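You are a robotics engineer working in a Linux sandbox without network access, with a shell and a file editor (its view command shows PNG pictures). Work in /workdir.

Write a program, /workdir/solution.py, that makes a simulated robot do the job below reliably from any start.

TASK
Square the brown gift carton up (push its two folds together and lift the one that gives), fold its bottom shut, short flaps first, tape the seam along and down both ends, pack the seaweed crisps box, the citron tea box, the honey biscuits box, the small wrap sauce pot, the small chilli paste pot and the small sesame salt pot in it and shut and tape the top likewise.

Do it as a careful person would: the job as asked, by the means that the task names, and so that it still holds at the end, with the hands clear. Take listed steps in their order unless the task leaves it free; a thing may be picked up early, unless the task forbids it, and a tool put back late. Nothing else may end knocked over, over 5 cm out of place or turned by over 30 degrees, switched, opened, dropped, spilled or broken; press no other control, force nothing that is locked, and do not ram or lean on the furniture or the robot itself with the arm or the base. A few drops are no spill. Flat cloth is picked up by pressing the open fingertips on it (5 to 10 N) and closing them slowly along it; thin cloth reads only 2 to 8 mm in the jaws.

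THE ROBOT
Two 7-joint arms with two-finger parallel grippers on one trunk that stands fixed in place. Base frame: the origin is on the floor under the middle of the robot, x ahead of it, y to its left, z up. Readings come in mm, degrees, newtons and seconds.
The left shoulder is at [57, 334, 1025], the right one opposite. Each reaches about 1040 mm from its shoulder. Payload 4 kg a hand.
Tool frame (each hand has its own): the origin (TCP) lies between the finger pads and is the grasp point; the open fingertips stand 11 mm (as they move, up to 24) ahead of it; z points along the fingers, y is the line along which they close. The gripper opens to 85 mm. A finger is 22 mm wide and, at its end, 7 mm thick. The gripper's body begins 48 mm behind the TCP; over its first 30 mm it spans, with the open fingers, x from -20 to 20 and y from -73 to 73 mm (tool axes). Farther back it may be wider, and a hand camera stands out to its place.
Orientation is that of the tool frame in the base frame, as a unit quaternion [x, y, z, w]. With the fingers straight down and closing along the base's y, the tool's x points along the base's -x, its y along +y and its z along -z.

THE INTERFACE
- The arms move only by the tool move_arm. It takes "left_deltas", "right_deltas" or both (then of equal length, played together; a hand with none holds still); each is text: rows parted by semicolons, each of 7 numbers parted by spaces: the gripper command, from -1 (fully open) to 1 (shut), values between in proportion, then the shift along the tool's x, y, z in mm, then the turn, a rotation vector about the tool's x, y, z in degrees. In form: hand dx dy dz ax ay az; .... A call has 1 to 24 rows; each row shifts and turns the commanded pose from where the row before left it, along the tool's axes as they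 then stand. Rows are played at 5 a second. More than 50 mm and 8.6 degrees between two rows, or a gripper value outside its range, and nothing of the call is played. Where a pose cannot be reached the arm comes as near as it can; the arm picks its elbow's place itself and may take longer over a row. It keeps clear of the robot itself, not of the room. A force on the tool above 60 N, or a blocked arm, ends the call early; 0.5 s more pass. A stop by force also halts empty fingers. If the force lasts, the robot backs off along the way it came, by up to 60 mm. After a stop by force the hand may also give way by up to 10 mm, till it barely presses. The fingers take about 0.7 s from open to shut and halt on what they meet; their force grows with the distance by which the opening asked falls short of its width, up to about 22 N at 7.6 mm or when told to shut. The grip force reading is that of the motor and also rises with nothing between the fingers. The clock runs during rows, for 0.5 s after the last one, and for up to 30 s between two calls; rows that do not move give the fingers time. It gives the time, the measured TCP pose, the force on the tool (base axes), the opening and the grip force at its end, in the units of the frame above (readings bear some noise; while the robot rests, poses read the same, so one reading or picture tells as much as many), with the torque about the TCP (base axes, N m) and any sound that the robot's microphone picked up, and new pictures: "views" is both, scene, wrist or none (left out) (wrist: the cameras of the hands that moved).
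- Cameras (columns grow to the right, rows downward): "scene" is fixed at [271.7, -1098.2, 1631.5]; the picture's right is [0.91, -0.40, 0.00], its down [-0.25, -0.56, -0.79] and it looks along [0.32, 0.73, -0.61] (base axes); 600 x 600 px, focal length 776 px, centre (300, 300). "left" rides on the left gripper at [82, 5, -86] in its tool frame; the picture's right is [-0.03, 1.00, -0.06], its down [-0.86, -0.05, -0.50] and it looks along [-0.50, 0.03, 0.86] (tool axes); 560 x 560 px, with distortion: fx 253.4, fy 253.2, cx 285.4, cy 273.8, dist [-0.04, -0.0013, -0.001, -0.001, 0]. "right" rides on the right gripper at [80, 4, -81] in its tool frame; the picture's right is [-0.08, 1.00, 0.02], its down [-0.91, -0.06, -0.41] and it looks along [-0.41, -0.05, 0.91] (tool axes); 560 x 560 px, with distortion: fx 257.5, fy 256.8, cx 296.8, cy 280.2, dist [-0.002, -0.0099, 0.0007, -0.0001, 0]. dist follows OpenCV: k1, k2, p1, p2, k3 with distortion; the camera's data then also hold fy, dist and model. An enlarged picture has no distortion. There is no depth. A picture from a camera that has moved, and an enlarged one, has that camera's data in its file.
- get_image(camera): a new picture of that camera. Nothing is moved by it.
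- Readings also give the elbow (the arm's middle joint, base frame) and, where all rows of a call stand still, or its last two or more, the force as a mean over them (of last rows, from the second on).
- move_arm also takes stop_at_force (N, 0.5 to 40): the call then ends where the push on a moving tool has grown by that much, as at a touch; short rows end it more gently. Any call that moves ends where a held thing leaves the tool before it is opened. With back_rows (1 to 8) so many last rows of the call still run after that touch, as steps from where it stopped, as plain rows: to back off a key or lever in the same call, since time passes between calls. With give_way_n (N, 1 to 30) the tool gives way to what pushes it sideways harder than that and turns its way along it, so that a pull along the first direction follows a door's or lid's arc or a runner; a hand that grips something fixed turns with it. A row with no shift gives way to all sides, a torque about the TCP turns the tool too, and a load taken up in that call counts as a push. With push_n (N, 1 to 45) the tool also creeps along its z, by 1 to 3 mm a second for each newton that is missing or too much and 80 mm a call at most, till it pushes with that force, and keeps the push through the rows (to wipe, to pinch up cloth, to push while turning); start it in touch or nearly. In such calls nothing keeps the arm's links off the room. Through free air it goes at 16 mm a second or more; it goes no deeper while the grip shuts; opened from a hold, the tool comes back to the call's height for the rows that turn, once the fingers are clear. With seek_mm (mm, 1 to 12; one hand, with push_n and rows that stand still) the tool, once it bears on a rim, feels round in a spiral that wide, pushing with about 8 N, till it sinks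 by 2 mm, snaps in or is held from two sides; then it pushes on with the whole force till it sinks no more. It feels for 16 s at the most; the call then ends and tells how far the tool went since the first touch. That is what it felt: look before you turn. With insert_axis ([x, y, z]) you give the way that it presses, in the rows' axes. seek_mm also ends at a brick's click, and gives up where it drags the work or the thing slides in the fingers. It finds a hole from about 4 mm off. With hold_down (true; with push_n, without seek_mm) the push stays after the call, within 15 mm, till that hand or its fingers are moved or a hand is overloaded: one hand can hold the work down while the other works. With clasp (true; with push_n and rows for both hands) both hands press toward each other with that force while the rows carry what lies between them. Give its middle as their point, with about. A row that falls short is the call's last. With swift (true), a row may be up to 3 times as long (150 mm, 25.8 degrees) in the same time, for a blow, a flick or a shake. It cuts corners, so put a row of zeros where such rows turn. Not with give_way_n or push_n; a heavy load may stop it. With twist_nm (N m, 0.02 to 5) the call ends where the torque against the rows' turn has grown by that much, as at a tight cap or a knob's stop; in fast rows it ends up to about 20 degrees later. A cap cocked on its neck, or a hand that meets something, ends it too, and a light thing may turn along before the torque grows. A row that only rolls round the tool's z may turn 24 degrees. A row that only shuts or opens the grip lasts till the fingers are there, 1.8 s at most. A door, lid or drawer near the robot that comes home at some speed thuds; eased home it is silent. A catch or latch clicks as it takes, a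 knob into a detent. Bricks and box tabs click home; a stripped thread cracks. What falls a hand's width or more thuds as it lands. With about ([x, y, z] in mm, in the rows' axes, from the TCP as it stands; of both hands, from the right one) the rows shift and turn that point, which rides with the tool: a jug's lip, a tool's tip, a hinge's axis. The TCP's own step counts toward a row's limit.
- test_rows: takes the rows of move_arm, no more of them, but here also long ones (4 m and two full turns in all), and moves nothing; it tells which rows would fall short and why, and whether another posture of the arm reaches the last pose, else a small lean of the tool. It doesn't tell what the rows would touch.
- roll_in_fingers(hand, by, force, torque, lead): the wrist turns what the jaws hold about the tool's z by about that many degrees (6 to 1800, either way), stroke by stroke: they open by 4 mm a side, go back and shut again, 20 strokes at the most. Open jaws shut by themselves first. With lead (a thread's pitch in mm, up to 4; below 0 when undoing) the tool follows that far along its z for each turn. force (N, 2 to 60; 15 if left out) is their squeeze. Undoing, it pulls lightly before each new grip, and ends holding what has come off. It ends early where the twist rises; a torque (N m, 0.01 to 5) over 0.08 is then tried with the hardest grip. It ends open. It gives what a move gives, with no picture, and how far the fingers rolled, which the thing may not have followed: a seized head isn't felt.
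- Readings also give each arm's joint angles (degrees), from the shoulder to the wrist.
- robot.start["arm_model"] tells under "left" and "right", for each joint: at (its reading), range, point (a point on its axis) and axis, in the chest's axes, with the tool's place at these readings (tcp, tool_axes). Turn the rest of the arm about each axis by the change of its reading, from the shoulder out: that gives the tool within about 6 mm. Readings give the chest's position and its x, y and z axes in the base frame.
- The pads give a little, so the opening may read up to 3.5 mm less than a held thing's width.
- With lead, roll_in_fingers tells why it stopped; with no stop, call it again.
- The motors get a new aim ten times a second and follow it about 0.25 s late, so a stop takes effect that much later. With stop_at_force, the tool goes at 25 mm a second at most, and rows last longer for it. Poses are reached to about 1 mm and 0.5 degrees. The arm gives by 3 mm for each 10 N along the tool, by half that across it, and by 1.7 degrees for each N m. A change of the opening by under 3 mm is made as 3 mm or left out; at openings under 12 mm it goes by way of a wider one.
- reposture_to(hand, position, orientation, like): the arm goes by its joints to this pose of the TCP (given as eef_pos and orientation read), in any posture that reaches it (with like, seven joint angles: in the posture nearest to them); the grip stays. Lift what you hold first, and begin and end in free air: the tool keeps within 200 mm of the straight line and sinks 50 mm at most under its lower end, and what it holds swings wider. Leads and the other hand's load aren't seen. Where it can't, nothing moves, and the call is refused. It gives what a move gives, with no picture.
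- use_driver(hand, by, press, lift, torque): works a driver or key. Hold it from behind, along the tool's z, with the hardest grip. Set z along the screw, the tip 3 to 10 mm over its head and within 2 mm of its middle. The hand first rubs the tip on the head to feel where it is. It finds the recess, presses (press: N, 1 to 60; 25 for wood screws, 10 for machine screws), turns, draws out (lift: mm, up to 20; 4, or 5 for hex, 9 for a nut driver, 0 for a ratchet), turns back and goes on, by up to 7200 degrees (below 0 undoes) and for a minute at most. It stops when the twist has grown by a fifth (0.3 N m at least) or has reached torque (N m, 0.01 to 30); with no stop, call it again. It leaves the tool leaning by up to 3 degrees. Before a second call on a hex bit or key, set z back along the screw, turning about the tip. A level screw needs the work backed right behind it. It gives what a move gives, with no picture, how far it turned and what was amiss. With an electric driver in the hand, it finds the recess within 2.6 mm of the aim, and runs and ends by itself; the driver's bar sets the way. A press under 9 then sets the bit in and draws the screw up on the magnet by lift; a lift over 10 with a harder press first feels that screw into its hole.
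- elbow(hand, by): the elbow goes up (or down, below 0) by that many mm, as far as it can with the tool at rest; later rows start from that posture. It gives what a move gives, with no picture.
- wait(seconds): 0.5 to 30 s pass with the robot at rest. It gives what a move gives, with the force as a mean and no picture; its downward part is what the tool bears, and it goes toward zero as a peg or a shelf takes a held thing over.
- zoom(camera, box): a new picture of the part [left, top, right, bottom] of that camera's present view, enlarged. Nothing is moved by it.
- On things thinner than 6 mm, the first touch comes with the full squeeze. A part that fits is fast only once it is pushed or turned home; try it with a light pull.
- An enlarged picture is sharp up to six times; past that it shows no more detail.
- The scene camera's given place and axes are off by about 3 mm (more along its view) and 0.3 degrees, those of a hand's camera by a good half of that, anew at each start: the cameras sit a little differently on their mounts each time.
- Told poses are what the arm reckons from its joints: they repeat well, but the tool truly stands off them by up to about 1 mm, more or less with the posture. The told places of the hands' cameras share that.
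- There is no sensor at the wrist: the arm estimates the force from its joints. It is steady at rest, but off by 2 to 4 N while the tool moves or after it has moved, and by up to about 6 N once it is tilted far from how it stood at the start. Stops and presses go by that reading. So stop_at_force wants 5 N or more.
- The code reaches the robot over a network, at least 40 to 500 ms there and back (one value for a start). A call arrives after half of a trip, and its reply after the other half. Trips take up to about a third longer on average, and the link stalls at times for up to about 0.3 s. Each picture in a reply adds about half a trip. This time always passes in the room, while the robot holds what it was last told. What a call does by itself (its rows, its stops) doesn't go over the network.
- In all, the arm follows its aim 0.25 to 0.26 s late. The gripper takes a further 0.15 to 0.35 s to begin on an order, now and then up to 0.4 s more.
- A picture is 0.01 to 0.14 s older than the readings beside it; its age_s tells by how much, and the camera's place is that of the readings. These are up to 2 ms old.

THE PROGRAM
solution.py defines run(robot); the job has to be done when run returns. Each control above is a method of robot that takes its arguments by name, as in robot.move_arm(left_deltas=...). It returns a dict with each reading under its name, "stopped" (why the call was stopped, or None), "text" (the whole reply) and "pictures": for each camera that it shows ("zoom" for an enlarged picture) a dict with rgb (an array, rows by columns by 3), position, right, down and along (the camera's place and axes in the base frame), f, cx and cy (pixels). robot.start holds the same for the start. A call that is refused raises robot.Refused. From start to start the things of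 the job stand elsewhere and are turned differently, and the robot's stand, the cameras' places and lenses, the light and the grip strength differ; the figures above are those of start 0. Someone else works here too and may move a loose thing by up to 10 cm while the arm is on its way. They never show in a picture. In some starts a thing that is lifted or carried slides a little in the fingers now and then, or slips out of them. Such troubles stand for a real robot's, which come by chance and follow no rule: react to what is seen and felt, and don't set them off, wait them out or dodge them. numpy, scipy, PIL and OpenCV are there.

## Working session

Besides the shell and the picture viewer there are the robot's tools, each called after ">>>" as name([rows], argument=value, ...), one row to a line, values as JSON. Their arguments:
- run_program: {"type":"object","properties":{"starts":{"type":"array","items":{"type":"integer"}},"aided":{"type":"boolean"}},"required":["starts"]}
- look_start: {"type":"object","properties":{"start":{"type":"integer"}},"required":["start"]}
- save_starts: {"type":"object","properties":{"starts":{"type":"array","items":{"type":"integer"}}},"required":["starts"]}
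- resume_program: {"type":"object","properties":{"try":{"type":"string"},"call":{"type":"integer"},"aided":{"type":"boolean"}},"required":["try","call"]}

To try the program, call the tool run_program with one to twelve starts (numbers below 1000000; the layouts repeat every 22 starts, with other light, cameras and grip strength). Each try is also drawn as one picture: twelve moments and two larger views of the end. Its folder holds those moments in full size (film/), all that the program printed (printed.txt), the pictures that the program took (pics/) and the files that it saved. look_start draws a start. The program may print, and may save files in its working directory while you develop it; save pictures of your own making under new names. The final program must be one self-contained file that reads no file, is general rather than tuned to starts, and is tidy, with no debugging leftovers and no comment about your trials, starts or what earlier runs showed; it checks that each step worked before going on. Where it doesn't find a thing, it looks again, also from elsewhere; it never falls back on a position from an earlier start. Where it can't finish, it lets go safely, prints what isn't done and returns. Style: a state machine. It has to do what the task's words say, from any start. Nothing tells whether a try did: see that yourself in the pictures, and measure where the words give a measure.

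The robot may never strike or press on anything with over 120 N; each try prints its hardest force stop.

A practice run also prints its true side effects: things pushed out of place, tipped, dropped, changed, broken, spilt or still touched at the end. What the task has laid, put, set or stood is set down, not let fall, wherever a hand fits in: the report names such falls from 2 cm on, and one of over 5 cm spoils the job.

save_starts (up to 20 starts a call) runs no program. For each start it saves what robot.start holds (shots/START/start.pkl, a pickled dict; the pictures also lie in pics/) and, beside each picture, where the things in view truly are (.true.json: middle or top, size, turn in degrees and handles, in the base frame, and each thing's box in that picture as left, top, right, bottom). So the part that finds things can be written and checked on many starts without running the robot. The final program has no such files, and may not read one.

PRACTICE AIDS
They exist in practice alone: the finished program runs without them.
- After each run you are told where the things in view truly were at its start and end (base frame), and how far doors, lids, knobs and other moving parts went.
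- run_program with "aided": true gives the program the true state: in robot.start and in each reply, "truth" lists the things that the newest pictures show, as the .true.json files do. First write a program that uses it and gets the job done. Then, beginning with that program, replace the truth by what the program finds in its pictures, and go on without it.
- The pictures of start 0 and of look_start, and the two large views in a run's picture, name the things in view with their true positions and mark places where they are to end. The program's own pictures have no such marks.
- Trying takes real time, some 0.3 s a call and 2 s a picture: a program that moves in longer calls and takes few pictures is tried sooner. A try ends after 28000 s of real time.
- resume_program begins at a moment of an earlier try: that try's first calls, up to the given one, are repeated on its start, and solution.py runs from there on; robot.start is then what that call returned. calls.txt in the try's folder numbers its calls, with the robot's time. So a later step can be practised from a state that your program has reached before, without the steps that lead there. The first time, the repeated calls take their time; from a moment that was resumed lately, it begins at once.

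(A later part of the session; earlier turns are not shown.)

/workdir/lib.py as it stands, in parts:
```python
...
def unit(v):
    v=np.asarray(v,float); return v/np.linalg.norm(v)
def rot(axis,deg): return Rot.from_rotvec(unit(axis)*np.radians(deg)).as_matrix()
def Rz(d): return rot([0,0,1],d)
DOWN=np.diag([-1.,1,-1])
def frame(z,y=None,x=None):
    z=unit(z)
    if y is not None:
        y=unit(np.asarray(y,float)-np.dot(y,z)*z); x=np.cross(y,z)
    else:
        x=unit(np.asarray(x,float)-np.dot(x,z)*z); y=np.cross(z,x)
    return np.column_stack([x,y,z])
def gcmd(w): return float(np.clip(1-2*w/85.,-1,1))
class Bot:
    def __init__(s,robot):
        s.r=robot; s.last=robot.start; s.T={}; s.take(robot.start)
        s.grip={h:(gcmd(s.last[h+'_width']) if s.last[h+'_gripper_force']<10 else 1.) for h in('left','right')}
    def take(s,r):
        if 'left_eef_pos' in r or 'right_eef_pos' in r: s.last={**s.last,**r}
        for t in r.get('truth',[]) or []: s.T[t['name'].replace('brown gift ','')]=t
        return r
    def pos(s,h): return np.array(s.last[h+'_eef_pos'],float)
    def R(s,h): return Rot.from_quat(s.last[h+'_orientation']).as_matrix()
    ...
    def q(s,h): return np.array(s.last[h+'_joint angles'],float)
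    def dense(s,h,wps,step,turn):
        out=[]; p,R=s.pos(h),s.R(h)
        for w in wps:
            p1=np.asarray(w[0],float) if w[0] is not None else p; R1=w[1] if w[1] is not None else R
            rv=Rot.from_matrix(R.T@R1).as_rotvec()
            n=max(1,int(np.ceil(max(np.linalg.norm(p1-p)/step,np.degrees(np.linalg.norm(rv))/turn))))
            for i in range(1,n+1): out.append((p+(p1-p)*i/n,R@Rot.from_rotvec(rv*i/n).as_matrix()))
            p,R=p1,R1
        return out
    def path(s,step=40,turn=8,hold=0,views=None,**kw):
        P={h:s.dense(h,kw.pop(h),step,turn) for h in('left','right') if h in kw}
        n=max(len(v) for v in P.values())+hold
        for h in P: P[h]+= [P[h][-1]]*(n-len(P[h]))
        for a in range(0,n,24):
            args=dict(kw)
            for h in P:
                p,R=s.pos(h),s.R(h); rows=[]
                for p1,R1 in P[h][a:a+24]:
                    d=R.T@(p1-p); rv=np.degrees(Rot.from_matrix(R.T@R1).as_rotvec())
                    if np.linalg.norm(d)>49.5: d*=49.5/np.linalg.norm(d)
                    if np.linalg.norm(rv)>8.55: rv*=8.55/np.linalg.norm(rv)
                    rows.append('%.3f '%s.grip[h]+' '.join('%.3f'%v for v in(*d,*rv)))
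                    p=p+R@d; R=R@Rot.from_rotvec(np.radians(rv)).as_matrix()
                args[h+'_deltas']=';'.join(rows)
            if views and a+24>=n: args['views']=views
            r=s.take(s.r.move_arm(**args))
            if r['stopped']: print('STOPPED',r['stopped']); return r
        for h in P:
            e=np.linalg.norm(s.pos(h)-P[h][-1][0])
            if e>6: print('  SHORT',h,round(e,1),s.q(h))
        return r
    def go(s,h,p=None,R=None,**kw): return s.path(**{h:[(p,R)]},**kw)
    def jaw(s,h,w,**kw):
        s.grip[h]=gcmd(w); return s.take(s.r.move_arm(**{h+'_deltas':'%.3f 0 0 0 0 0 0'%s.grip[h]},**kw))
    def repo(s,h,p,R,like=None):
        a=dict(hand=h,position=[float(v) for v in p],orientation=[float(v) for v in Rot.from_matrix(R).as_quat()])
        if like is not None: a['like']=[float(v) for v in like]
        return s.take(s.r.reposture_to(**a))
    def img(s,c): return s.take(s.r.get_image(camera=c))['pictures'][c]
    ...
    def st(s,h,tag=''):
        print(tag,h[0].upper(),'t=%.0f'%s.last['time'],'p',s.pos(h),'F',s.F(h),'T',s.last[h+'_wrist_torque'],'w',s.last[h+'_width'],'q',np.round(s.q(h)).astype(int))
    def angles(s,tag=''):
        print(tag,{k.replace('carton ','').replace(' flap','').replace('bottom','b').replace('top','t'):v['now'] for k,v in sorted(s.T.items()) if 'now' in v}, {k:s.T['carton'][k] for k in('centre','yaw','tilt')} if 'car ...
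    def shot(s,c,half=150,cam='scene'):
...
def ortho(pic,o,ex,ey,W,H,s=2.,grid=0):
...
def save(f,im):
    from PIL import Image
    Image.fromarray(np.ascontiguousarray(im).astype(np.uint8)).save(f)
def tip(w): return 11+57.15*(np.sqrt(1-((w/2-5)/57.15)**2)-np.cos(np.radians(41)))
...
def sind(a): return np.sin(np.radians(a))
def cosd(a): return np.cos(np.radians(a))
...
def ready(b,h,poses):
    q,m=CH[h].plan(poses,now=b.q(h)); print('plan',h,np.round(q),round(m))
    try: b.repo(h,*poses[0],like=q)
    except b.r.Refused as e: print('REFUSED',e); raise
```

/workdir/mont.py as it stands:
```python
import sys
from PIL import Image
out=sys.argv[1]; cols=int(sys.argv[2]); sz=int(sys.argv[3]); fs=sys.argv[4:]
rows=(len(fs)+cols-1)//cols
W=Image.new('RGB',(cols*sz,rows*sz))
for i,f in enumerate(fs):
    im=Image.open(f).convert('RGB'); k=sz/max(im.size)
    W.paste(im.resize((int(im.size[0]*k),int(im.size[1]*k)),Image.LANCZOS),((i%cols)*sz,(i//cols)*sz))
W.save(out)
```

View /workdir/v/a.png

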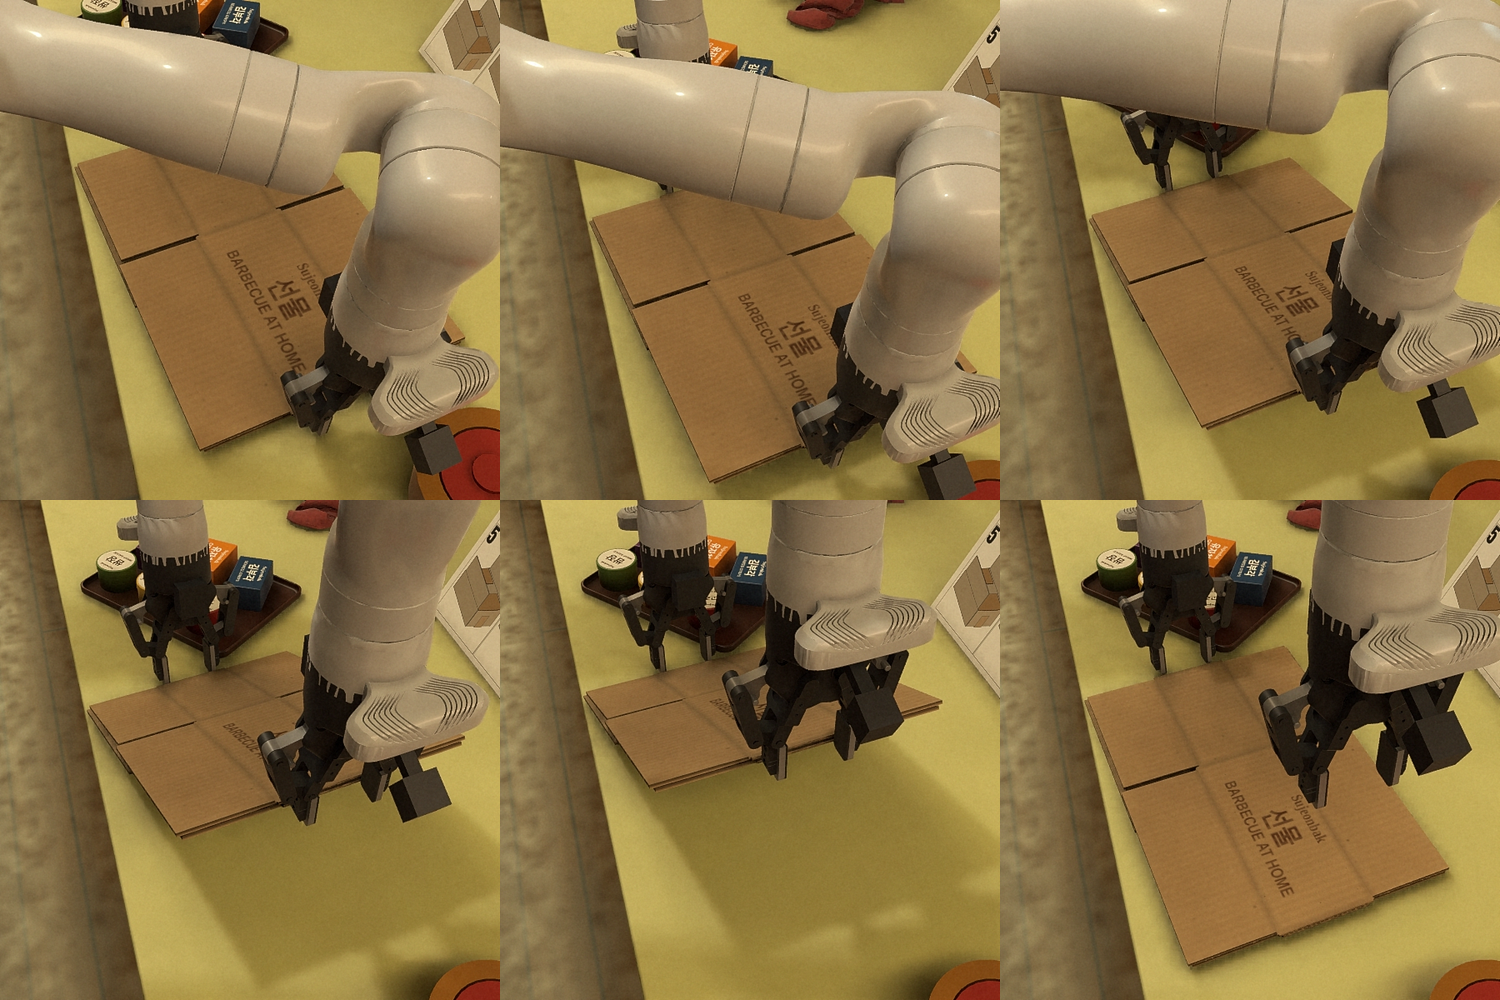

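```bash
cd /workdir && python3 - <<'E'
s=open('lib.py').read()
s=s.replace("s.T={}; s.take(robot.start)\n","s.T={}; s.take(robot.start); s.cmd={}; s.sync()\n")
s=s.replace("    def pos(s,h):","    def sync(s,*hs):\n        for h in hs or('left','right'): s.cmd[h]=(s.pos(h),s.R(h))\n    def pos(s,h):")
s=s.replace("out=[]; p,R=s.pos(h),s.R(h)","out=[]; p,R=s.cmd[h]")
s=s.replace("p,R=s.pos(h),s.R(h); rows=[]","p,R=s.cmd[h]; rows=[]")
s=s.replace("                args[h+'_deltas']=';'.join(rows)\n","                args[h+'_deltas']=';'.join(rows); s.cmd[h]=(p,R)\n")
s=s.replace("            if r['stopped']: print('STOPPED',r['stopped']); return r\n","""            if r['stopped']: print('STOPPED',r['stopped'][:110]); s.sync(*(P if 'as was asked' in r['stopped'] else ())); return r
            if 'out of reach' in r['text']: print('REACH',[l for l in r['text'].split('\\n') if 'out of reach' in l]); s.sync(*P); return r
""")
s=s.replace("""        for h in P:
            e=np.linalg.norm(s.pos(h)-P[h][-1][0])
            if e>6: print('  SHORT',h,round(e,1),s.q(h))
""","")
s=s.replace("        return s.take(s.r.reposture_to(**a))","        r=s.take(s.r.reposture_to(**a)); s.cmd[h]=(np.array(p,float),R)\n        if r['stopped']: print('STOPPED repo',r['stopped']); s.sync()\n        return r")
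s=s.replace("    def go(s,h","    def by(s,h,d,**kw): return s.go(h,s.cmd[h][0]+d,**kw)\n    def go(s,h")
s=s.replace("'p',s.pos(h),'F'","'p',s.pos(h),'d',s.pos(h)-s.cmd[h][0],'F'")
s=s.replace("""print(tag,{k.replace('carton ','').replace(' flap','').replace('bottom','b').replace('top','t'):v['now'] for k,v in sorted(s.T.items()) if 'now' in v}, {k:s.T['carton'][k] for k in('centre','yaw','tilt')} if 'carton' in s.T else '')""",
"""print(tag,' '.join(''.join(w[0] for w in k.split()[1:3])+'=%g'%v['now'] for k,v in sorted(s.T.items(),key=lambda kv:kv[0].split()[:0:-1]) if 'now' in v and k in s.fresh), [s.T['carton'][k] for k in('centre','yaw','tilt')] if 'carton' in s.fresh else '')""")
s=s.replace("        return r\n    def sync","        if r.get('truth'): s.fresh=[t['name'].replace('brown gift ','') for t in r['truth']]\n        return r\n    def sync")
open('lib.py','w').write(s)
E
cat > solution.py <<'E'
import sys; sys.path.insert(0,'/workdir')
from lib import *
def run(robot):
    b=Bot(robot)
    C=b.T['carton']; zt=C['foot_top_z'][0]; c=np.array(C['centre']); c[2]=zt
    u=Rz(C['yaw'])@[1,0,0]; v=np.cross(Z,u)
    RL=frame(-Z*cosd(9)+u*sind(9),x=-u); RR=frame(-Z*cosd(24)-u*sind(24),x=u)
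    b.grip={'left':gcmd(50),'right':gcmd(50)}
    t=tip(50)
    pl=lambda P:P-RL@[-11,0,t]; pr=lambda P:P-RR@[-11,0,t]
    L=c-106*u+3.5*Z; Rr=c+266*u+9.3*Z
    ready(b,'left',[(pl(L-8*u)+150*Z,RL),(pl(L),RL)]); ready(b,'right',[(pr(Rr+10*u)+150*Z,RR),(pr(Rr),RR),(pr(Rr-160*u+160*Z),RR)])
    b.path(left=[(pl(L-8*u)+10*Z,RL),(pl(L-8*u),RL),(pl(L),RL)],right=[(pr(Rr+10*u)+10*Z,RR),(pr(Rr+10*u),RR),(pr(Rr),RR)],step=15)
    b.st('left');b.st('right'); b.shot(Rr,50); b.shot(L,50,'left'); b.shot(Rr,50,'right')
    for i in range(1,9):
        r=b.path(left=[(pl(L+3*i*u),RL)],right=[(pr(Rr-3*i*u+min(20,4*i)*Z),RR)],step=2,views='scene')
        b.st('left');b.st('right'); b.angles(i)
        if r['stopped']: break
    b.shot(Rr,50); b.shot(L,50,'left'); b.shot(c+50*u+50*Z,250)
E
```

```text
(no output)
```

>>> run_program(starts=[5], aided=true)

```text
start 5: the program crashed; ended at 3 s after 2 calls; force stops 0; side effects: none; picture: runs/007_start5/film.png
truly, at the start (base frame, mm): brown gift carton middle [667.0, -29.0, 733.0], turned -75.0 degrees; seaweed crisps box middle [733.0, 252.0, 753.0], turned -114.0 degrees; brown gift carton inside top [629.0, -39.0, 814.0], turned -75.0 degrees; citron tea box middle [689.0, 304.0, 753.0], turned -125.0 degrees; honey biscuits box middle [629.0, 355.0, 753.0], turned -125.0 degrees; small wrap sauce pot middle [563.0, 309.0, 753.0], turned 130.0 degrees; small chilli paste pot middle [667.0, 198.0, 753.0], turned 165.0 degrees; small sesame salt pot middle [613.0, 255.0, 753.0], turned 48.0 degrees; brown gift carton left bottom flap middle [581.0, -26.0, 739.0], turned to 0.0 degrees (shut 90.0, open 0.0); brown gift carton front bottom flap middle [584.0, -51.0, 733.0], turned to 0.0 degrees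 (shut 90.0, open 0.0); brown gift carton left wall middle [661.0, -5.0, 739.0], turned to 2.0 degrees (shut 90.0, open 0.0); brown gift carton back bottom flap middle [625.0, -206.0, 742.0], turned to 0.0 degrees (shut 90.0, open 0.0); goods tray middle [657.0, 274.0, 737.0], turned -137.0 degrees; brown gift carton right bottom flap middle [635.0, -229.0, 736.0], turned to -0.0 degrees (shut 90.0, open 0.0); brown gift carton back wall middle [708.0, -184.0, 742.0], turned to 178.0 degrees (shut 90.0, open 0.0); brown gift carton left top flap middle [741.0, 16.0, 739.0], turned to 0.0 degrees (shut 90.0, open 0.0)
truly, at the end (base frame, mm): brown gift carton middle [667.0, -29.0, 733.0], turned -75.0 degrees; seaweed crisps box middle [733.0, 252.0, 753.0], turned -114.0 degrees; brown gift carton inside top [629.0, -39.0, 814.0], turned -75.0 degrees; citron tea box middle [689.0, 304.0, 753.0], turned -125.0 degrees; honey biscuits box middle [629.0, 355.0, 753.0], turned -125.0 degrees; small wrap sauce pot middle [563.0, 309.0, 753.0], turned 130.0 degrees; small chilli paste pot middle [667.0, 198.0, 753.0], turned 165.0 degrees; small sesame salt pot middle [613.0, 255.0, 753.0], turned 48.0 degrees; brown gift carton left wall middle [661.0, -5.0, 739.0], turned to 2.0 degrees (shut 90.0, open 0.0); brown gift carton left bottom flap middle [581.0, -26.0, 739.0], turned to 0.0 degrees (shut 90.0, open 0.0); brown gift carton left top flap middle [741.0, 16.0, 739.0], turned to 0.0 degrees (shut 90.0, open 0.0); brown gift carton front bottom flap middle [584.0, -51.0, 733.0], turned to 0.0 degrees (shut 90.0, open 0.0); brown gift carton front top flap middle [751.0, -7.0, 733.0], turned to 0.0 degrees (shut 90.0, open 0.0); goods tray middle [657.0, 274.0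, 737.0], turned -137.0 degrees; brown gift carton back bottom flap middle [625.0, -206.0, 742.0], turned to 0.0 degrees (shut 90.0, open 0.0); brown gift carton back wall middle [708.0, -184.0, 742.0], turned to 178.0 degrees (shut 90.0, open 0.0)
truly, parts that move: brown gift carton left bottom flap turns from 90 (shut) to 0 (open) degrees: 0 at the start, 0 to 0 on the way, 0 at the end; brown gift carton front bottom flap turns from 90 (shut) to 0 (open) degrees: 0 at the start, 0 to 0 on the way, 0 at the end; brown gift carton left wall turns from 90 (shut) to 0 (open) degrees: 2 at the start, 2 to 2 on the way, 2 at the end; brown gift carton back bottom flap turns from 90 (shut) to 0 (open) degrees: 0 at the start, 0 to 0 on the way, 0 at the end; brown gift carton right bottom flap turns from 90 (shut) to 0 (open) degrees: -0 at the start, -0 to -0 on the way, -0 at the end; brown gift carton back wall turns from 90 (shut) to 0 (open) degrees: 178 at the start, 178 to 178 on the way, 178 at the end; brown gift carton left top flap turns from 90 (shut) to 0 (open) degrees: 0 at the start, 0 to 0 on the way, 0 at the end; brown gift carton front top flap turns from 90 (shut) to 0 (open) degrees: 0 at the start, 0 to 0 on the way, 0 at the end
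plan left [  27.   46.   18.   66.  -22.   67. -111.] 26
plan right [  -6.   77. -157.   -2.  -46. -109.  106.] -61
REFUSED it found no way there; nothing moved
Traceback (most recent call last):
  File "solution.py", line 12, in run
    ready(b,'left',[(pl(L-8*u)+150*Z,RL),(pl(L),RL)]); ready(b,'right',[(pr(Rr+10*u)+150*Z,RR),(pr(Rr),RR),(pr(Rr-160*u+160*Z),RR)])
                                                       ~~~~~^^^^^^^^^^^^^^^^^^^^^^^^^^^^^^^^^^^^^^^^^^^^^^^^^^^^^^^^^^^^^^^^^^^^^^^^
  File "/workdir/lib.py", line 173, in ready
    try: b.repo(h,*poses[0],like=q)
         ~~~~~~^^^^^^^^^^^^^^^^^^^^
  File "/workdir/lib.py", line 68, in repo
    r=s.take(s.r.reposture_to(**a)); s.cmd[h]=(np.array(p,float),R)
             ~~~~~~~~~~~~~~~~^^^^^
Refused: it found no way there; nothing moved
```

```bash
cd /workdir && python3 - <<'E'
s=open('solution.py').read()
s=s.replace("[(pr(Rr+10*u)+150*Z,RR),(pr(Rr),RR),(pr(Rr-160*u+160*Z),RR)]","[(pr(Rr+10*u)+100*Z,RR),(pr(Rr),RR)]")
s=s.replace("RR=frame(-Z*cosd(24)-u*sind(24),x=u)","RR=frame(-Z*cosd(20)-u*sind(20)+v*sind(12),x=u)")
s=s.replace("'right':gcmd(50)}","'right':1.}").replace("pr=lambda P:P-RR@[-11,0,t]","pr=lambda P:P-RR@[-11,0,tip(0)]")
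open('solution.py','w').write(s)
E
```

```text
(no output)
```

>>> run_program(starts=[5], aided=true)

```text
start 5: the program ran to its end; ended at 25 s after 20 calls; force stops 0; side effects: gift carton back is still touched; gift carton left is still touched; picture: runs/008_start5/film.png
truly, at the start (base frame, mm): brown gift carton middle [667.0, -29.0, 733.0], turned -75.0 degrees; seaweed crisps box middle [733.0, 252.0, 753.0], turned -114.0 degrees; brown gift carton inside top [629.0, -39.0, 814.0], turned -75.0 degrees; citron tea box middle [689.0, 304.0, 753.0], turned -125.0 degrees; honey biscuits box middle [629.0, 355.0, 753.0], turned -125.0 degrees; small wrap sauce pot middle [563.0, 309.0, 753.0], turned 130.0 degrees; small chilli paste pot middle [667.0, 198.0, 753.0], turned 165.0 degrees; small sesame salt pot middle [613.0, 255.0, 753.0], turned 48.0 degrees; brown gift carton left bottom flap middle [581.0, -26.0, 739.0], turned to 0.0 degrees (shut 90.0, open 0.0); brown gift carton front bottom flap middle [584.0, -51.0, 733.0], turned to 0.0 degrees (shut 90.0, open 0.0); brown gift carton left wall middle [661.0, -5.0, 739.0], turned to 2.0 degrees (shut 90.0, open 0.0); brown gift carton back bottom flap middle [625.0, -206.0, 742.0], turned to 0.0 degrees (shut 90.0, open 0.0); goods tray middle [657.0, 274.0, 737.0], turned -137.0 degrees; brown gift carton right bottom flap middle [635.0, -229.0, 736.0], turned to -0.0 degrees (shut 90.0, open 0.0); brown gift carton back wall middle [708.0, -184.0, 742.0], turned to 178.0 degrees (shut 90.0, open 0.0); brown gift carton left top flap middle [741.0, 16.0, 739.0], turned to 0.0 degrees (shut 90.0, open 0.0)
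truly, at the end (base frame, mm): brown gift carton middle [670.0, -32.0, 733.0], turned -76.0 degrees; seaweed crisps box middle [733.0, 252.0, 753.0], turned -114.0 degrees; citron tea box middle [689.0, 304.0, 753.0], turned -125.0 degrees; honey biscuits box middle [629.0, 355.0, 753.0], turned -125.0 degrees; small wrap sauce pot middle [563.0, 309.0, 753.0], turned 130.0 degrees; small chilli paste pot middle [667.0, 198.0, 753.0], turned 165.0 degrees; small sesame salt pot middle [613.0, 255.0, 753.0], turned 48.0 degrees; brown gift carton left wall middle [663.0, -7.0, 750.0], turned to 10.0 degrees (shut 90.0, open 0.0); brown gift carton right wall middle [716.0, -211.0, 747.0], turned to 10.0 degrees (shut 90.0, open 0.0); red tape gun middle [778.0, -404.0, 760.0], turned 7.0 degrees; brown gift carton left bottom flap middle [584.0, -27.0, 750.0], turned to -0.0 degrees (shut 90.0, open 0.0); brown gift carton left top flap middle [743.0, 14.0, 750.0], turned to -0.0 degrees (shut 90.0, open 0.0); brown gift carton back wall middle [709.0, -185.0, 764.0], turned to 170.1 degrees (shut 90.0, open 0.0); brown gift carton right bottom flap middle [636.0, -231.0, 747.0], turned to -0.0 degrees (shut 90.0, open 0.0); brown gift carton right top flap middle [796.0, -190.0, 747.0], turned to -0.0 degrees (shut 90.0, open 0.0); brown gift carton front bottom flap middle [586.0, -54.0, 733.0], turned to 0.0 degrees (shut 90.0, open 0.0)
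truly, parts that move: brown gift carton left bottom flap turns from 90 (shut) to 0 (open) degrees: 0 at the start, 0 to 0 on the way, -0 at the end; brown gift carton front bottom flap turns from 90 (shut) to 0 (open) degrees: 0 at the start, 0 to 0 on the way, 0 at the end; brown gift carton left wall turns from 90 (shut) to 0 (open) degrees: 2 at the start, 2 to 10 on the way, 10 at the end; brown gift carton back bottom flap turns from 90 (shut) to 0 (open) degrees: 0 at the start, 0 to 0 on the way, 0 at the end; brown gift carton right bottom flap turns from 90 (shut) to 0 (open) degrees: -0 at the start, -0 to -0 on the way, -0 at the end; brown gift carton back wall turns from 90 (shut) to 0 (open) degrees: 178 at the start, 170.1 to 178 on the way, 170.1 at the end; brown gift carton left top flap turns from 90 (shut) to 0 (open) degrees: 0 at the start, 0 to 0 on the way, -0 at the end; brown gift carton front top flap turns from 90 (shut) to 0 (open) degrees: 0 at the start, 0 to 0 on the way, 0 at the end
  84.7 754. ] d [-0.6  3.4  0.1] F [-4.2  4.9  3.3] T [0.14, -0.28, -0.17] w 50.4 q [  27   57   15   72  -26   50 -107]
 R t=18 p [ 736.5 -304.   768. ] d [ 1.5 -4.7  0.5] F [ 2.  -5.1 -1.4] T [0.04, -0.06, -0.23] w 0.0 q [ -3  64  12  58 142 -62 135]
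2 fb=0 lb=0 rb=-0 lt=0 rt=-0 bw=178 lw=2 rw=2 [[668.0, -30.0, 735.0], -75.0, 1]
 L t=19 p [637.6  84.3 753.8] d [-0.6  5.9 -0.1] F [-6.   7.5  2.4] T [0.17, -0.32, -0.22] w 50.4 q [  27   58   15   71  -26   50 -108]
 R t=19 p [ 736.1 -304.2  772.9] d [ 1.9 -7.8  1.4] F [ 3.4 -7.9 -0.8] T [-0.03, -0.04, -0.23] w 0.0 q [ -3  63  12  58 142 -62 134]
3 fb=0 lb=0 rb=-0 lt=0 rt=-0 bw=178 lw=2 rw=2 [[668.0, -30.0, 736.0], -75.0, 2]
 L t=20 p [638.3  83.7 754. ] d [-0.7  8.2  0.1] F [-5.4 10.7  2.3] T [0.11, -0.13, -0.28] w 50.4 q [  27   58   15   71  -26   51 -108]
 R t=20 p [ 735.9 -304.6  776.6] d [  2.4 -11.1   1.1] F [  3.7 -11.6  -1.4] T [0.12, -0.11, -0.2] w 0.0 q [ -3  62  12  58 142 -61 134]
4 fb=0 lb=0 rb=-0 lt=0 rt=-0 bw=177.9 lw=2.1 rw=2.1 [[668.0, -31.0, 737.0], -75.0, 2]
 L t=21 p [638.5  83.5 754. ] d [-1.3 10.9  0.1] F [-6.4 14.4  3.1] T [0.16, -0.12, -0.35] w 50.4 q [  27   58   16   70  -26   51 -108]
 R t=21 p [ 735.7 -304.3  781.6] d [  3.  -13.7   2.1] F [  4.9 -12.5  -0.1] T [-0.11, -0.05, -0.11] w 0.0 q [ -2  62  13  59 142 -62 134]
5 fb=0 lb=0 rb=-0 lt=0 rt=-0 bw=177.9 lw=2.1 rw=2.1 [[669.0, -31.0, 738.0], -75.0, 3]
 L t=22 p [639.3  82.9 754. ] d [-1.2 13.2  0.1] F [-9.1 18.2  3.7] T [0.07, -0.2, -0.36] w 50.7 q [  27   58   16   70  -26   52 -108]
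 R t=22 p [ 735.8 -303.9  782.5] d [  3.9 -16.2   3. ] F [  5.6 -15.1   1.1] T [-0.17, -0.18, -0.16] w 0.0 q [ -2  62  13  59 142 -61 134]
6 fb=0 lb=-0 rb=-0 lt=-0 rt=-0 bw=170.5 lw=9.5 rw=9.5 [[669.0, -32.0, 733.0], -75.0, 0]
 L t=23 p [639.9  82.5 753.9] d [-1.4 15.7 -0. ] F [-10.9  19.8   4.4] T [0.24, -0.24, -0.43] w 50.7 q [  27   58   16   70  -26   52 -109]
 R t=23 p [ 735.8 -303.9  783.1] d [  4.7 -19.1   3.6] F [  6.2 -17.6   1.3] T [-0.19, -0.14, -0.19] w 0.0 q [ -2  61  13  59 142 -61 134]
7 fb=0 lb=-0 rb=-0 lt=-0 rt=-0 bw=170.3 lw=9.7 rw=9.7 [[670.0, -32.0, 733.0], -75.0, 0]
 L t=24 p [640.6  82.1 753.8] d [-1.5 18.2 -0.1] F [-11.5  24.8   5.6] T [0.13, -0.11, -0.53] w 50.7 q [  28   58   16   69  -25   52 -109]
 R t=24 p [ 736.1 -304.1  783.9] d [  5.7 -22.2   4.4] F [  7.4 -20.6   2.1] T [-0.24, -0.15, -0.26] w 0.0 q [ -2  61  13  60 142 -60 134]
8 fb=0 lb=-0 rb=-0 lt=-0 rt=-0 bw=170.1 lw=10 rw=10 [[670.0, -32.0, 733.0], -76.0, 0]
```

```bash
cd /workdir && tail -7 runs/008_start5/calls.txt; cat > solution.py <<'E'
import sys; sys.path.insert(0,'/workdir')
from lib import *
def run(robot):
    b=Bot(robot); print(robot.start.keys())
    c=np.array([667,-29,731.]); u=Rz(-75)@[1,0,0]; v=np.cross(Z,u)
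    RL=frame(-Z*cosd(9)+u*sind(9),x=-u); RR=frame(-Z*cosd(20)-u*sind(20)+v*sind(12),x=u)
    b.grip={'left':gcmd(50),'right':1.}
    pl=lambda P:P-RL@[-11,0,tip(50)]; pr=lambda P:P-RR@[-11,0,tip(0)]
    L=c-106*u+3.5*Z; Rr=c+266*u+9.3*Z
    b.cmd={'left':(pl(L+24*u),RL),'right':(pr(Rr-24*u+20*Z),RR)}
    piv=c+106*u+3.5*Z
    arc=lambda a:(pr(piv+160*(u*cosd(a)+Z*sind(a))-3*u),RR)
    b.path(left=[(pl(L+3*u),RL)],right=[arc(10)],step=3)
    for a0,a1 in((10,30),(30,60),(60,90)):
        b.path(right=[arc(a) for a in np.linspace(a0,a1,9)[1:]],views='scene')
        b.st('left');b.st('right');b.angles(a1);b.shot(c+50*u+50*Z,250)
    b.by('right',u*60+Z*30,step=10)
    for w in (1,5,20):
        robot.wait(seconds=w); b.img('scene'); b.angles('free')
    b.shot(c+50*u+50*Z,250)
E
```

```text
14 22.4 s move_arm
15 23.4 s move_arm
16 24.5 s move_arm
17 24.6 s zoom
18 24.7 s get_image
19 24.8 s zoom
20 24.9 s zoom
```

>>> resume_program(try="008_start5", call=16, aided=true)

```text
start 5: the program ran to its end; ended at 64 s after 15 calls; force stops 0; side effects: none; picture: runs/009_start5/film.png
truly, at the start (base frame, mm): brown gift carton middle [667.0, -29.0, 733.0], turned -75.0 degrees; seaweed crisps box middle [733.0, 252.0, 753.0], turned -114.0 degrees; brown gift carton inside top [629.0, -39.0, 814.0], turned -75.0 degrees; citron tea box middle [689.0, 304.0, 753.0], turned -125.0 degrees; honey biscuits box middle [629.0, 355.0, 753.0], turned -125.0 degrees; small wrap sauce pot middle [563.0, 309.0, 753.0], turned 130.0 degrees; small chilli paste pot middle [667.0, 198.0, 753.0], turned 165.0 degrees; small sesame salt pot middle [613.0, 255.0, 753.0], turned 48.0 degrees; brown gift carton left bottom flap middle [581.0, -26.0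, 739.0], turned to 0.0 degrees (shut 90.0, open 0.0); brown gift carton front bottom flap middle [584.0, -51.0, 733.0], turned to 0.0 degrees (shut 90.0, open 0.0); brown gift carton left wall middle [661.0, -5.0, 739.0], turned to 2.0 degrees (shut 90.0, open 0.0); brown gift carton back bottom flap middle [625.0, -206.0, 742.0], turned to 0.0 degrees (shut 90.0, open 0.0); goods tray middle [657.0, 274.0, 737.0], turned -137.0 degrees; brown gift carton right bottom flap middle [635.0, -229.0, 736.0], turned to -0.0 degrees (shut 90.0, open 0.0); brown gift carton back wall middle [708.0, -184.0, 742.0], turned to 178.0 degrees (shut 90.0, open 0.0); brown gift carton left top flap middle [741.0, 16.0, 739.0], turned to 0.0 degrees (shut 90.0, open 0.0)
truly, at the end (base frame, mm): brown gift carton middle [668.0, -34.0, 733.0], turned -75.0 degrees; seaweed crisps box middle [733.0, 252.0, 753.0], turned -114.0 degrees; brown gift carton inside top [630.0, -44.0, 815.0], turned -75.0 degrees; citron tea box middle [689.0, 304.0, 753.0], turned -125.0 degrees; honey biscuits box middle [629.0, 355.0, 753.0], turned -125.0 degrees; small wrap sauce pot middle [563.0, 309.0, 753.0], turned 130.0 degrees; small chilli paste pot middle [667.0, 198.0, 753.0], turned 165.0 degrees; small sesame salt pot middle [613.0, 255.0, 753.0], turned 48.0 degrees; brown gift carton left wall middle [657.0, 7.0, 785.0], turned to 37.2 degrees (shut 90.0, open 0.0); brown gift carton left bottom flap middle [578.0, -14.0, 785.0], turned to -0.0 degrees (shut 90.0, open 0.0); brown gift carton left top flap middle [737.0, 28.0, 785.0], turned to -0.0 degrees (shut 90.0, open 0.0); brown gift carton back wall middle [701.0, -157.0, 833.0], turned to 142.8 degrees (shut 90.0, open 0.0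); brown gift carton back bottom flap middle [618.0, -179.0, 833.0], turned to 0.0 degrees (shut 90.0, open 0.0); brown gift carton back top flap middle [784.0, -135.0, 833.0], turned to 0.0 degrees (shut 90.0, open 0.0); brown gift carton front bottom flap middle [585.0, -56.0, 733.0], turned to 0.0 degrees (shut 90.0, open 0.0); brown gift carton front top flap middle [752.0, -12.0, 733.0], turned to -0.0 degrees (shut 90.0, open 0.0)
truly, parts that move: brown gift carton left bottom flap turns from 90 (shut) to 0 (open) degrees: 0 at the start, 0 to 0 on the way, -0 at the end; brown gift carton front bottom flap turns from 90 (shut) to 0 (open) degrees: 0 at the start, 0 to 0 on the way, 0 at the end; brown gift carton left wall turns from 90 (shut) to 0 (open) degrees: 2 at the start, 2 to 103.3 on the way, 37.2 at the end; brown gift carton back bottom flap turns from 90 (shut) to 0 (open) degrees: 0 at the start, 0 to 0 on the way, 0 at the end; brown gift carton right bottom flap turns from 90 (shut) to 0 (open) degrees: -0 at the start, -0 to -0 on the way, -0 at the end; brown gift carton back wall turns from 90 (shut) to 0 (open) degrees: 178 at the start, 76.7 to 178 on the way, 142.8 at the end; brown gift carton left top flap turns from 90 (shut) to 0 (open) degrees: 0 at the start, 0 to 0 on the way, -0 at the end; brown gift carton front top flap turns from 90 (shut) to 0 (open) degrees: 0 at the start, 0 to 0 on the way, -0 at the end
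dict_keys(['stopped', 'text', 'time', 'left_eef_pos', 'left_orientation', 'left_wrist_force', 'left_wrist_torque', 'left_width', 'left_gripper_force', 'left_joint angles', 'left_elbow', 'right_eef_pos', 'right_orientation', 'right_wrist_force', 'right_wrist_torque', 'right_width', 'right_gripper_force', 'right_joint angles', 'right_elbow', "left joints allow a turn about the tool's z of", "right joints allow a turn about the tool's z of", 'chest position', 'chest axes', 'truth', 'pictures', 'arm_model'])
 L t=29 p [635.9  89.9 753.7] d [-0.8  5.7 -0.2] F [-3.4  7.4  1.6] T [0.14, 0.03, -0.11] w 50.4 q [  26   57   15   72  -26   50 -107]
 R t=29 p [ 733.  -289.6  835.8] d [ 2.8 -8.1  2.1] F [ 5.1 -8.2  0.1] T [0.09, 0.08, -0.09] w 0.0 q [ -1  57  14  58 143 -66 130]
30 fb=0 lb=-0 rb=-0 ft=0 lt=-0 rt=-0 bw=173.1 lw=6.9 [[666.0, -24.0, 750.0], -75.0, 10]
 L t=31 p [635.8  86.2 753.4] d [-0.9  2.  -0.5] F [-2.2  3.3  0.4] T [-0.02, -0.09, 0.05] w 50.4 q [  27   57   15   72  -26   50 -107]
 R t=31 p [ 716.3 -226.1  894.1] d [ 1.2 -1.2  1.8] F [ 0.5 -4.1  0. ] T [0.49, -0.25, -0.21] w 0.0 q [  5  51  14  60 144 -68 124]
60 bb=-0 lb=-0 rb=-0 lt=-0 rt=-0 bw=119.2 lw=60.8 rw=60.8 [[668.0, -31.0, 733.0], -75.0, 0]
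 L t=34 p [636.8  92.3 753.4] d [ 0.1  8.1 -0.5] F [-4.9 12.5  1.8] T [-1.39, -0.49, -0.18] w 50.4 q [  25   56   13   74  -28   48 -104]
 R t=34 p [ 697.4 -157.2  913. ] d [ 3.  -9.6 -0.7] F [  4.5 -11.5  -0.7] T [0.04, -0.09, 0.06] w 0.0 q [ 13  48  16  64 144 -66 117]
90 bb=-0 lb=-0 rb=-0 lt=-0 rt=-0 bw=76.7 lw=103.3 rw=103.3 [[680.0, -71.0, 735.0], -76.0, 1]
free bb=0 fb=0 lb=-0 bt=0 ft=-0 lt=-0 bw=142.8 lw=37.2 [[668.0, -34.0, 733.0], -75.0, 0]
free bb=0 fb=0 lb=-0 bt=0 ft=-0 lt=-0 bw=142.8 lw=37.2 [[668.0, -34.0, 733.0], -75.0, 0]
free bb=0 fb=0 lb=-0 bt=0 ft=-0 lt=-0 bw=142.8 lw=37.2 [[668.0, -34.0, 733.0], -75.0, 0]
```

```bash
cd /workdir && python3 mont.py v/a.png 4 450 runs/009_start5/pics/*zoom*.png
```

```text
(no output)
```

View /workdir/v/a.png

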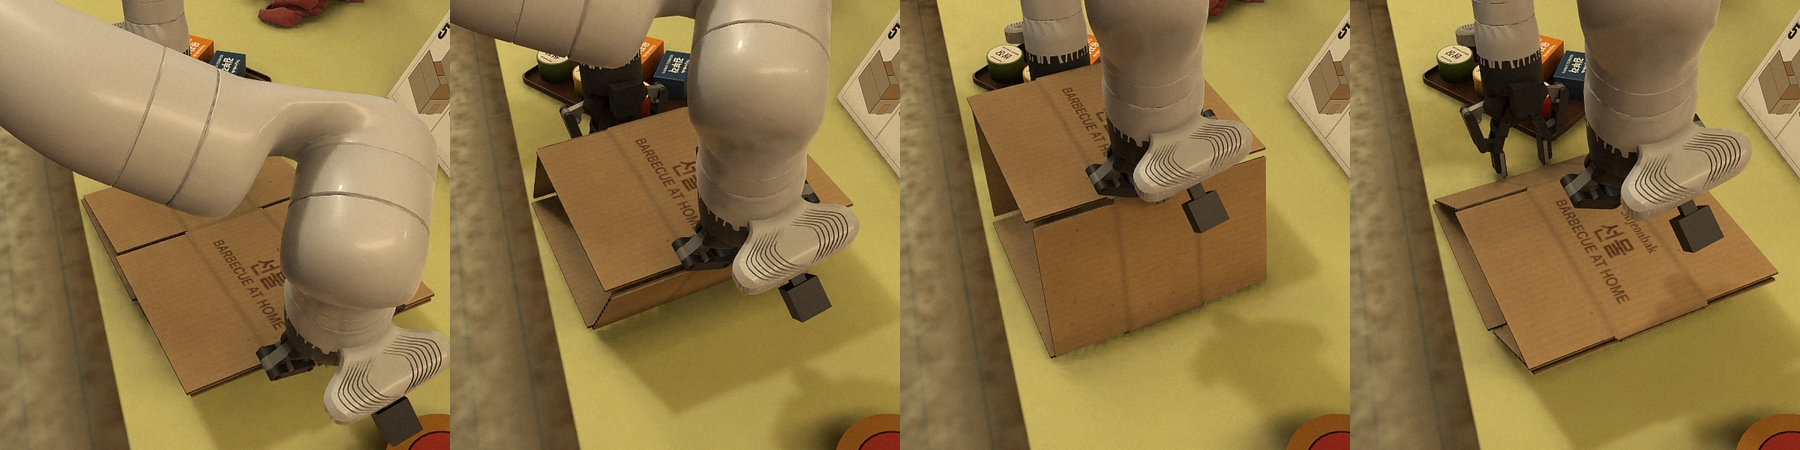

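```bash
cd /workdir && cat > solution.py <<'E'
import sys; sys.path.insert(0,'/workdir')
from lib import *
def run(robot):
    b=Bot(robot); pic=robot.start['pictures']['scene']
    p=np.array([620,-100,880.]); d=unit(p+[0,0,60]-pic['position']); z=unit(-Z+d*d[2])
    out=[]
    for R,w in((frame(z,y=d),85),(frame(z,x=-d),85),(frame(z,x=-d),0),(frame(z,x=-d),50)):
        ready(b,'right',[(p,R)]); b.jaw('right',w); im=b.shot(p-z*100,150)
        R=b.R('right'); ex=R[:,0] if not out else R[:,1]
        out.append(ortho(im,b.pos('right')-100*R[:,2],ex,-R[:,2],240,280,2,20))
    save('/workdir/v/a.png',np.hstack(out).astype(float)**.6*255**.4)
E
```

```text
(no output)
```

>>> run_program(starts=[5], aided=true)

```text
start 5: the program ran to its end; ended at 23 s after 12 calls; force stops 0; side effects: none; picture: runs/010_start5/film.png
truly, at the start (base frame, mm): brown gift carton middle [667.0, -29.0, 733.0], turned -75.0 degrees; seaweed crisps box middle [733.0, 252.0, 753.0], turned -114.0 degrees; brown gift carton inside top [629.0, -39.0, 814.0], turned -75.0 degrees; citron tea box middle [689.0, 304.0, 753.0], turned -125.0 degrees; honey biscuits box middle [629.0, 355.0, 753.0], turned -125.0 degrees; small wrap sauce pot middle [563.0, 309.0, 753.0], turned 130.0 degrees; small chilli paste pot middle [667.0, 198.0, 753.0], turned 165.0 degrees; small sesame salt pot middle [613.0, 255.0, 753.0], turned 48.0 degrees; brown gift carton left bottom flap middle [581.0, -26.0, 739.0], turned to 0.0 degrees (shut 90.0, open 0.0); brown gift carton front bottom flap middle [584.0, -51.0, 733.0], turned to 0.0 degrees (shut 90.0, open 0.0); brown gift carton left wall middle [661.0, -5.0, 739.0], turned to 2.0 degrees (shut 90.0, open 0.0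); brown gift carton back bottom flap middle [625.0, -206.0, 742.0], turned to 0.0 degrees (shut 90.0, open 0.0); goods tray middle [657.0, 274.0, 737.0], turned -137.0 degrees; brown gift carton right bottom flap middle [635.0, -229.0, 736.0], turned to -0.0 degrees (shut 90.0, open 0.0); brown gift carton back wall middle [708.0, -184.0, 742.0], turned to 178.0 degrees (shut 90.0, open 0.0); brown gift carton left top flap middle [741.0, 16.0, 739.0], turned to 0.0 degrees (shut 90.0, open 0.0)
truly, at the end (base frame, mm): brown gift carton middle [667.0, -29.0, 733.0], turned -75.0 degrees; seaweed crisps box middle [733.0, 252.0, 753.0], turned -114.0 degrees; brown gift carton inside top [629.0, -39.0, 814.0], turned -75.0 degrees; citron tea box middle [689.0, 304.0, 753.0], turned -125.0 degrees; honey biscuits box middle [629.0, 355.0, 753.0], turned -125.0 degrees; small wrap sauce pot middle [563.0, 309.0, 753.0], turned 130.0 degrees; small chilli paste pot middle [667.0, 198.0, 753.0], turned 165.0 degrees; small sesame salt pot middle [613.0, 255.0, 753.0], turned 48.0 degrees; brown gift carton front bottom flap middle [584.0, -51.0, 733.0], turned to 0.0 degrees (shut 90.0, open 0.0); brown gift carton left bottom flap middle [581.0, -26.0, 739.0], turned to 0.0 degrees (shut 90.0, open 0.0); brown gift carton back bottom flap middle [625.0, -206.0, 742.0], turned to 0.0 degrees (shut 90.0, open 0.0); brown gift carton left wall middle [661.0, -5.0, 739.0], turned to 2.0 degrees (shut 90.0, open 0.0); brown gift carton back wall middle [708.0, -184.0, 742.0], turned to 178.0 degrees (shut 90.0, open 0.0); brown gift carton right bottom flap middle [635.0, -229.0, 736.0], turned to -0.0 degrees (shut 90.0, open 0.0); brown gift carton right wall middle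 [714.0, -208.0, 736.0], turned to 2.0 degrees (shut 90.0, open 0.0); brown gift carton front top flap middle [751.0, -7.0, 733.0], turned to 0.0 degrees (shut 90.0, open 0.0)
truly, parts that move: brown gift carton left bottom flap turns from 90 (shut) to 0 (open) degrees: 0 at the start, 0 to 0 on the way, 0 at the end; brown gift carton front bottom flap turns from 90 (shut) to 0 (open) degrees: 0 at the start, 0 to 0 on the way, 0 at the end; brown gift carton left wall turns from 90 (shut) to 0 (open) degrees: 2 at the start, 2 to 2 on the way, 2 at the end; brown gift carton back bottom flap turns from 90 (shut) to 0 (open) degrees: 0 at the start, 0 to 0 on the way, 0 at the end; brown gift carton right bottom flap turns from 90 (shut) to 0 (open) degrees: -0 at the start, -0 to -0 on the way, -0 at the end; brown gift carton back wall turns from 90 (shut) to 0 (open) degrees: 178 at the start, 178 to 178 on the way, 178 at the end; brown gift carton left top flap turns from 90 (shut) to 0 (open) degrees: 0 at the start, 0 to 0 on the way, 0 at the end; brown gift carton right wall turns from 90 (shut) to 0 (open) degrees: 2 at the start, 2 to 2 on the way, 2 at the end
plan right [ 43.  72.  33.  26.   1. 106. 151.] 5
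plan right [  39.   71.   15.   26. -163. -106.   57.] 5
plan right [  39.   71.   15.   26. -163. -106.   57.] 5
plan right [  39.   71.   15.   26. -163. -106.   57.] 5
```

View /workdir/v/a.png

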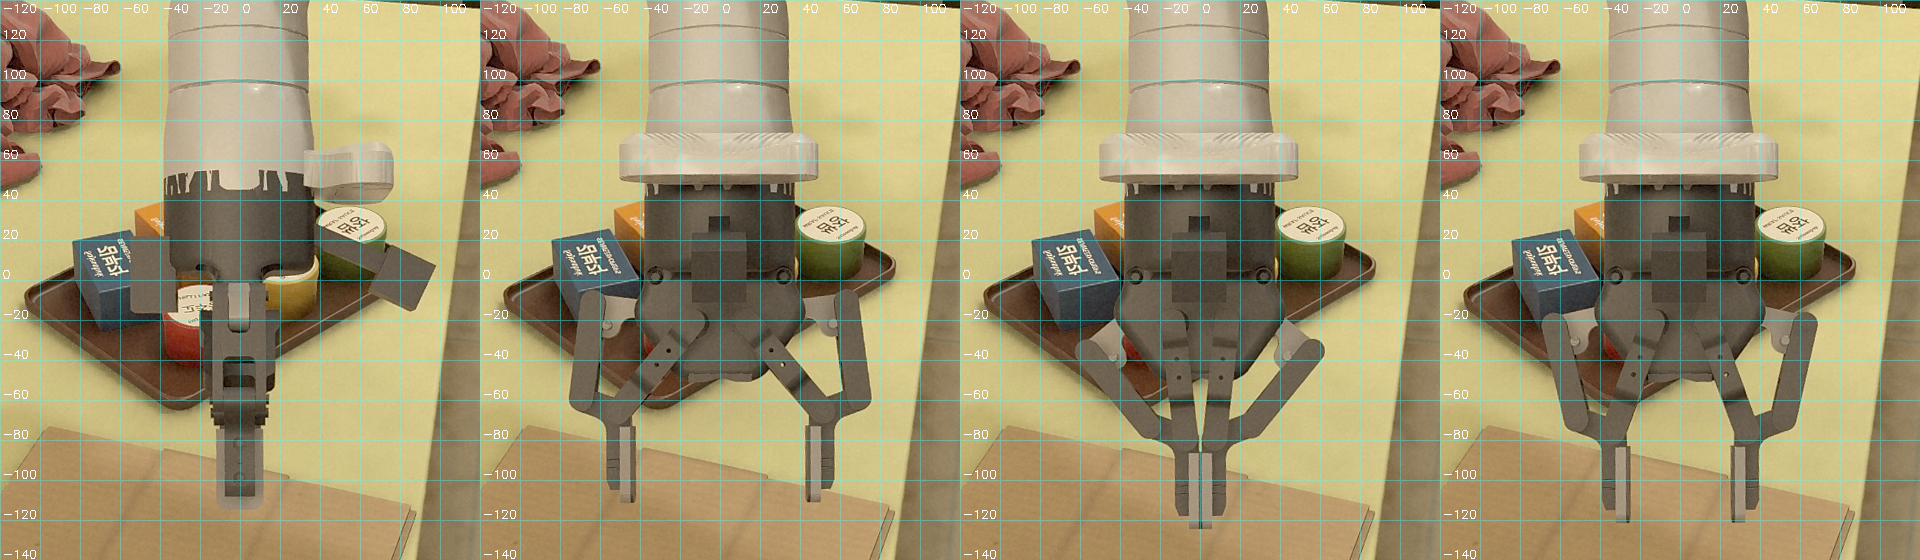

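```bash
cd /workdir && cat > solution.py <<'E'
import sys; sys.path.insert(0,'/workdir')
from lib import *
def run(robot):
    b=Bot(robot)
    c=np.array([668,-34,731.]); u=Rz(-75)@[1,0,0]; v=np.cross(Z,u)
    b.grip={'left':1.,'right':1.}
    b.path(left=[(b.pos('left')-10*u,None),(b.pos('left')-20*u+200*Z,None)],right=[(b.pos('right')+100*u+50*Z,None)])
    RL=frame(-Z*cosd(50)+v*sind(50),y=v); pl=lambda P:P-RL@[0,0,24]
    RL=frame(-Z*cosd(50)+v*sind(50),x=-u)
    L=c-118*v+40*u
    ready(b,'left',[(pl(L-100*v+150*Z),RL),(pl(L),RL)])
    b.path(left=[(pl(L-40*v+20*Z),RL),(pl(L+15*Z),RL),(pl(L+1*Z),RL)],step=15); b.st('left')
    RR=frame(-Z*cosd(70)-u*sind(70)+.3*v,x=Z); pr=lambda P:P-RR@[0,0,24]
    piv=c+106*u+3.5*Z
    arc=lambda a,r=140:(pr(piv+r*(u*cosd(a)+Z*sind(a))+6*(u*sind(a)-Z*cosd(a))),RR)
    ready(b,'right',[(arc(30)[0]+50*u+100*Z,RR),arc(30),arc(90)])
    b.path(right=[(arc(30)[0]+50*u,RR),arc(30)])
    a0=30
    for a1 in (50,30,70,30,90,80,70,60,30,110,100,90,80,70,30,130,110,90,70,30):
        b.path(right=[arc(a) for a in np.linspace(a0,a1,2+abs(a1-a0)//5)[1:]],views='scene'); a0=a1
        print(a1,b.T['carton back wall']['now']*-1+180,end=' | ')
    b.angles()
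    b.shot(c+50*u+50*Z,250)
E
```

```text
(no output)
```

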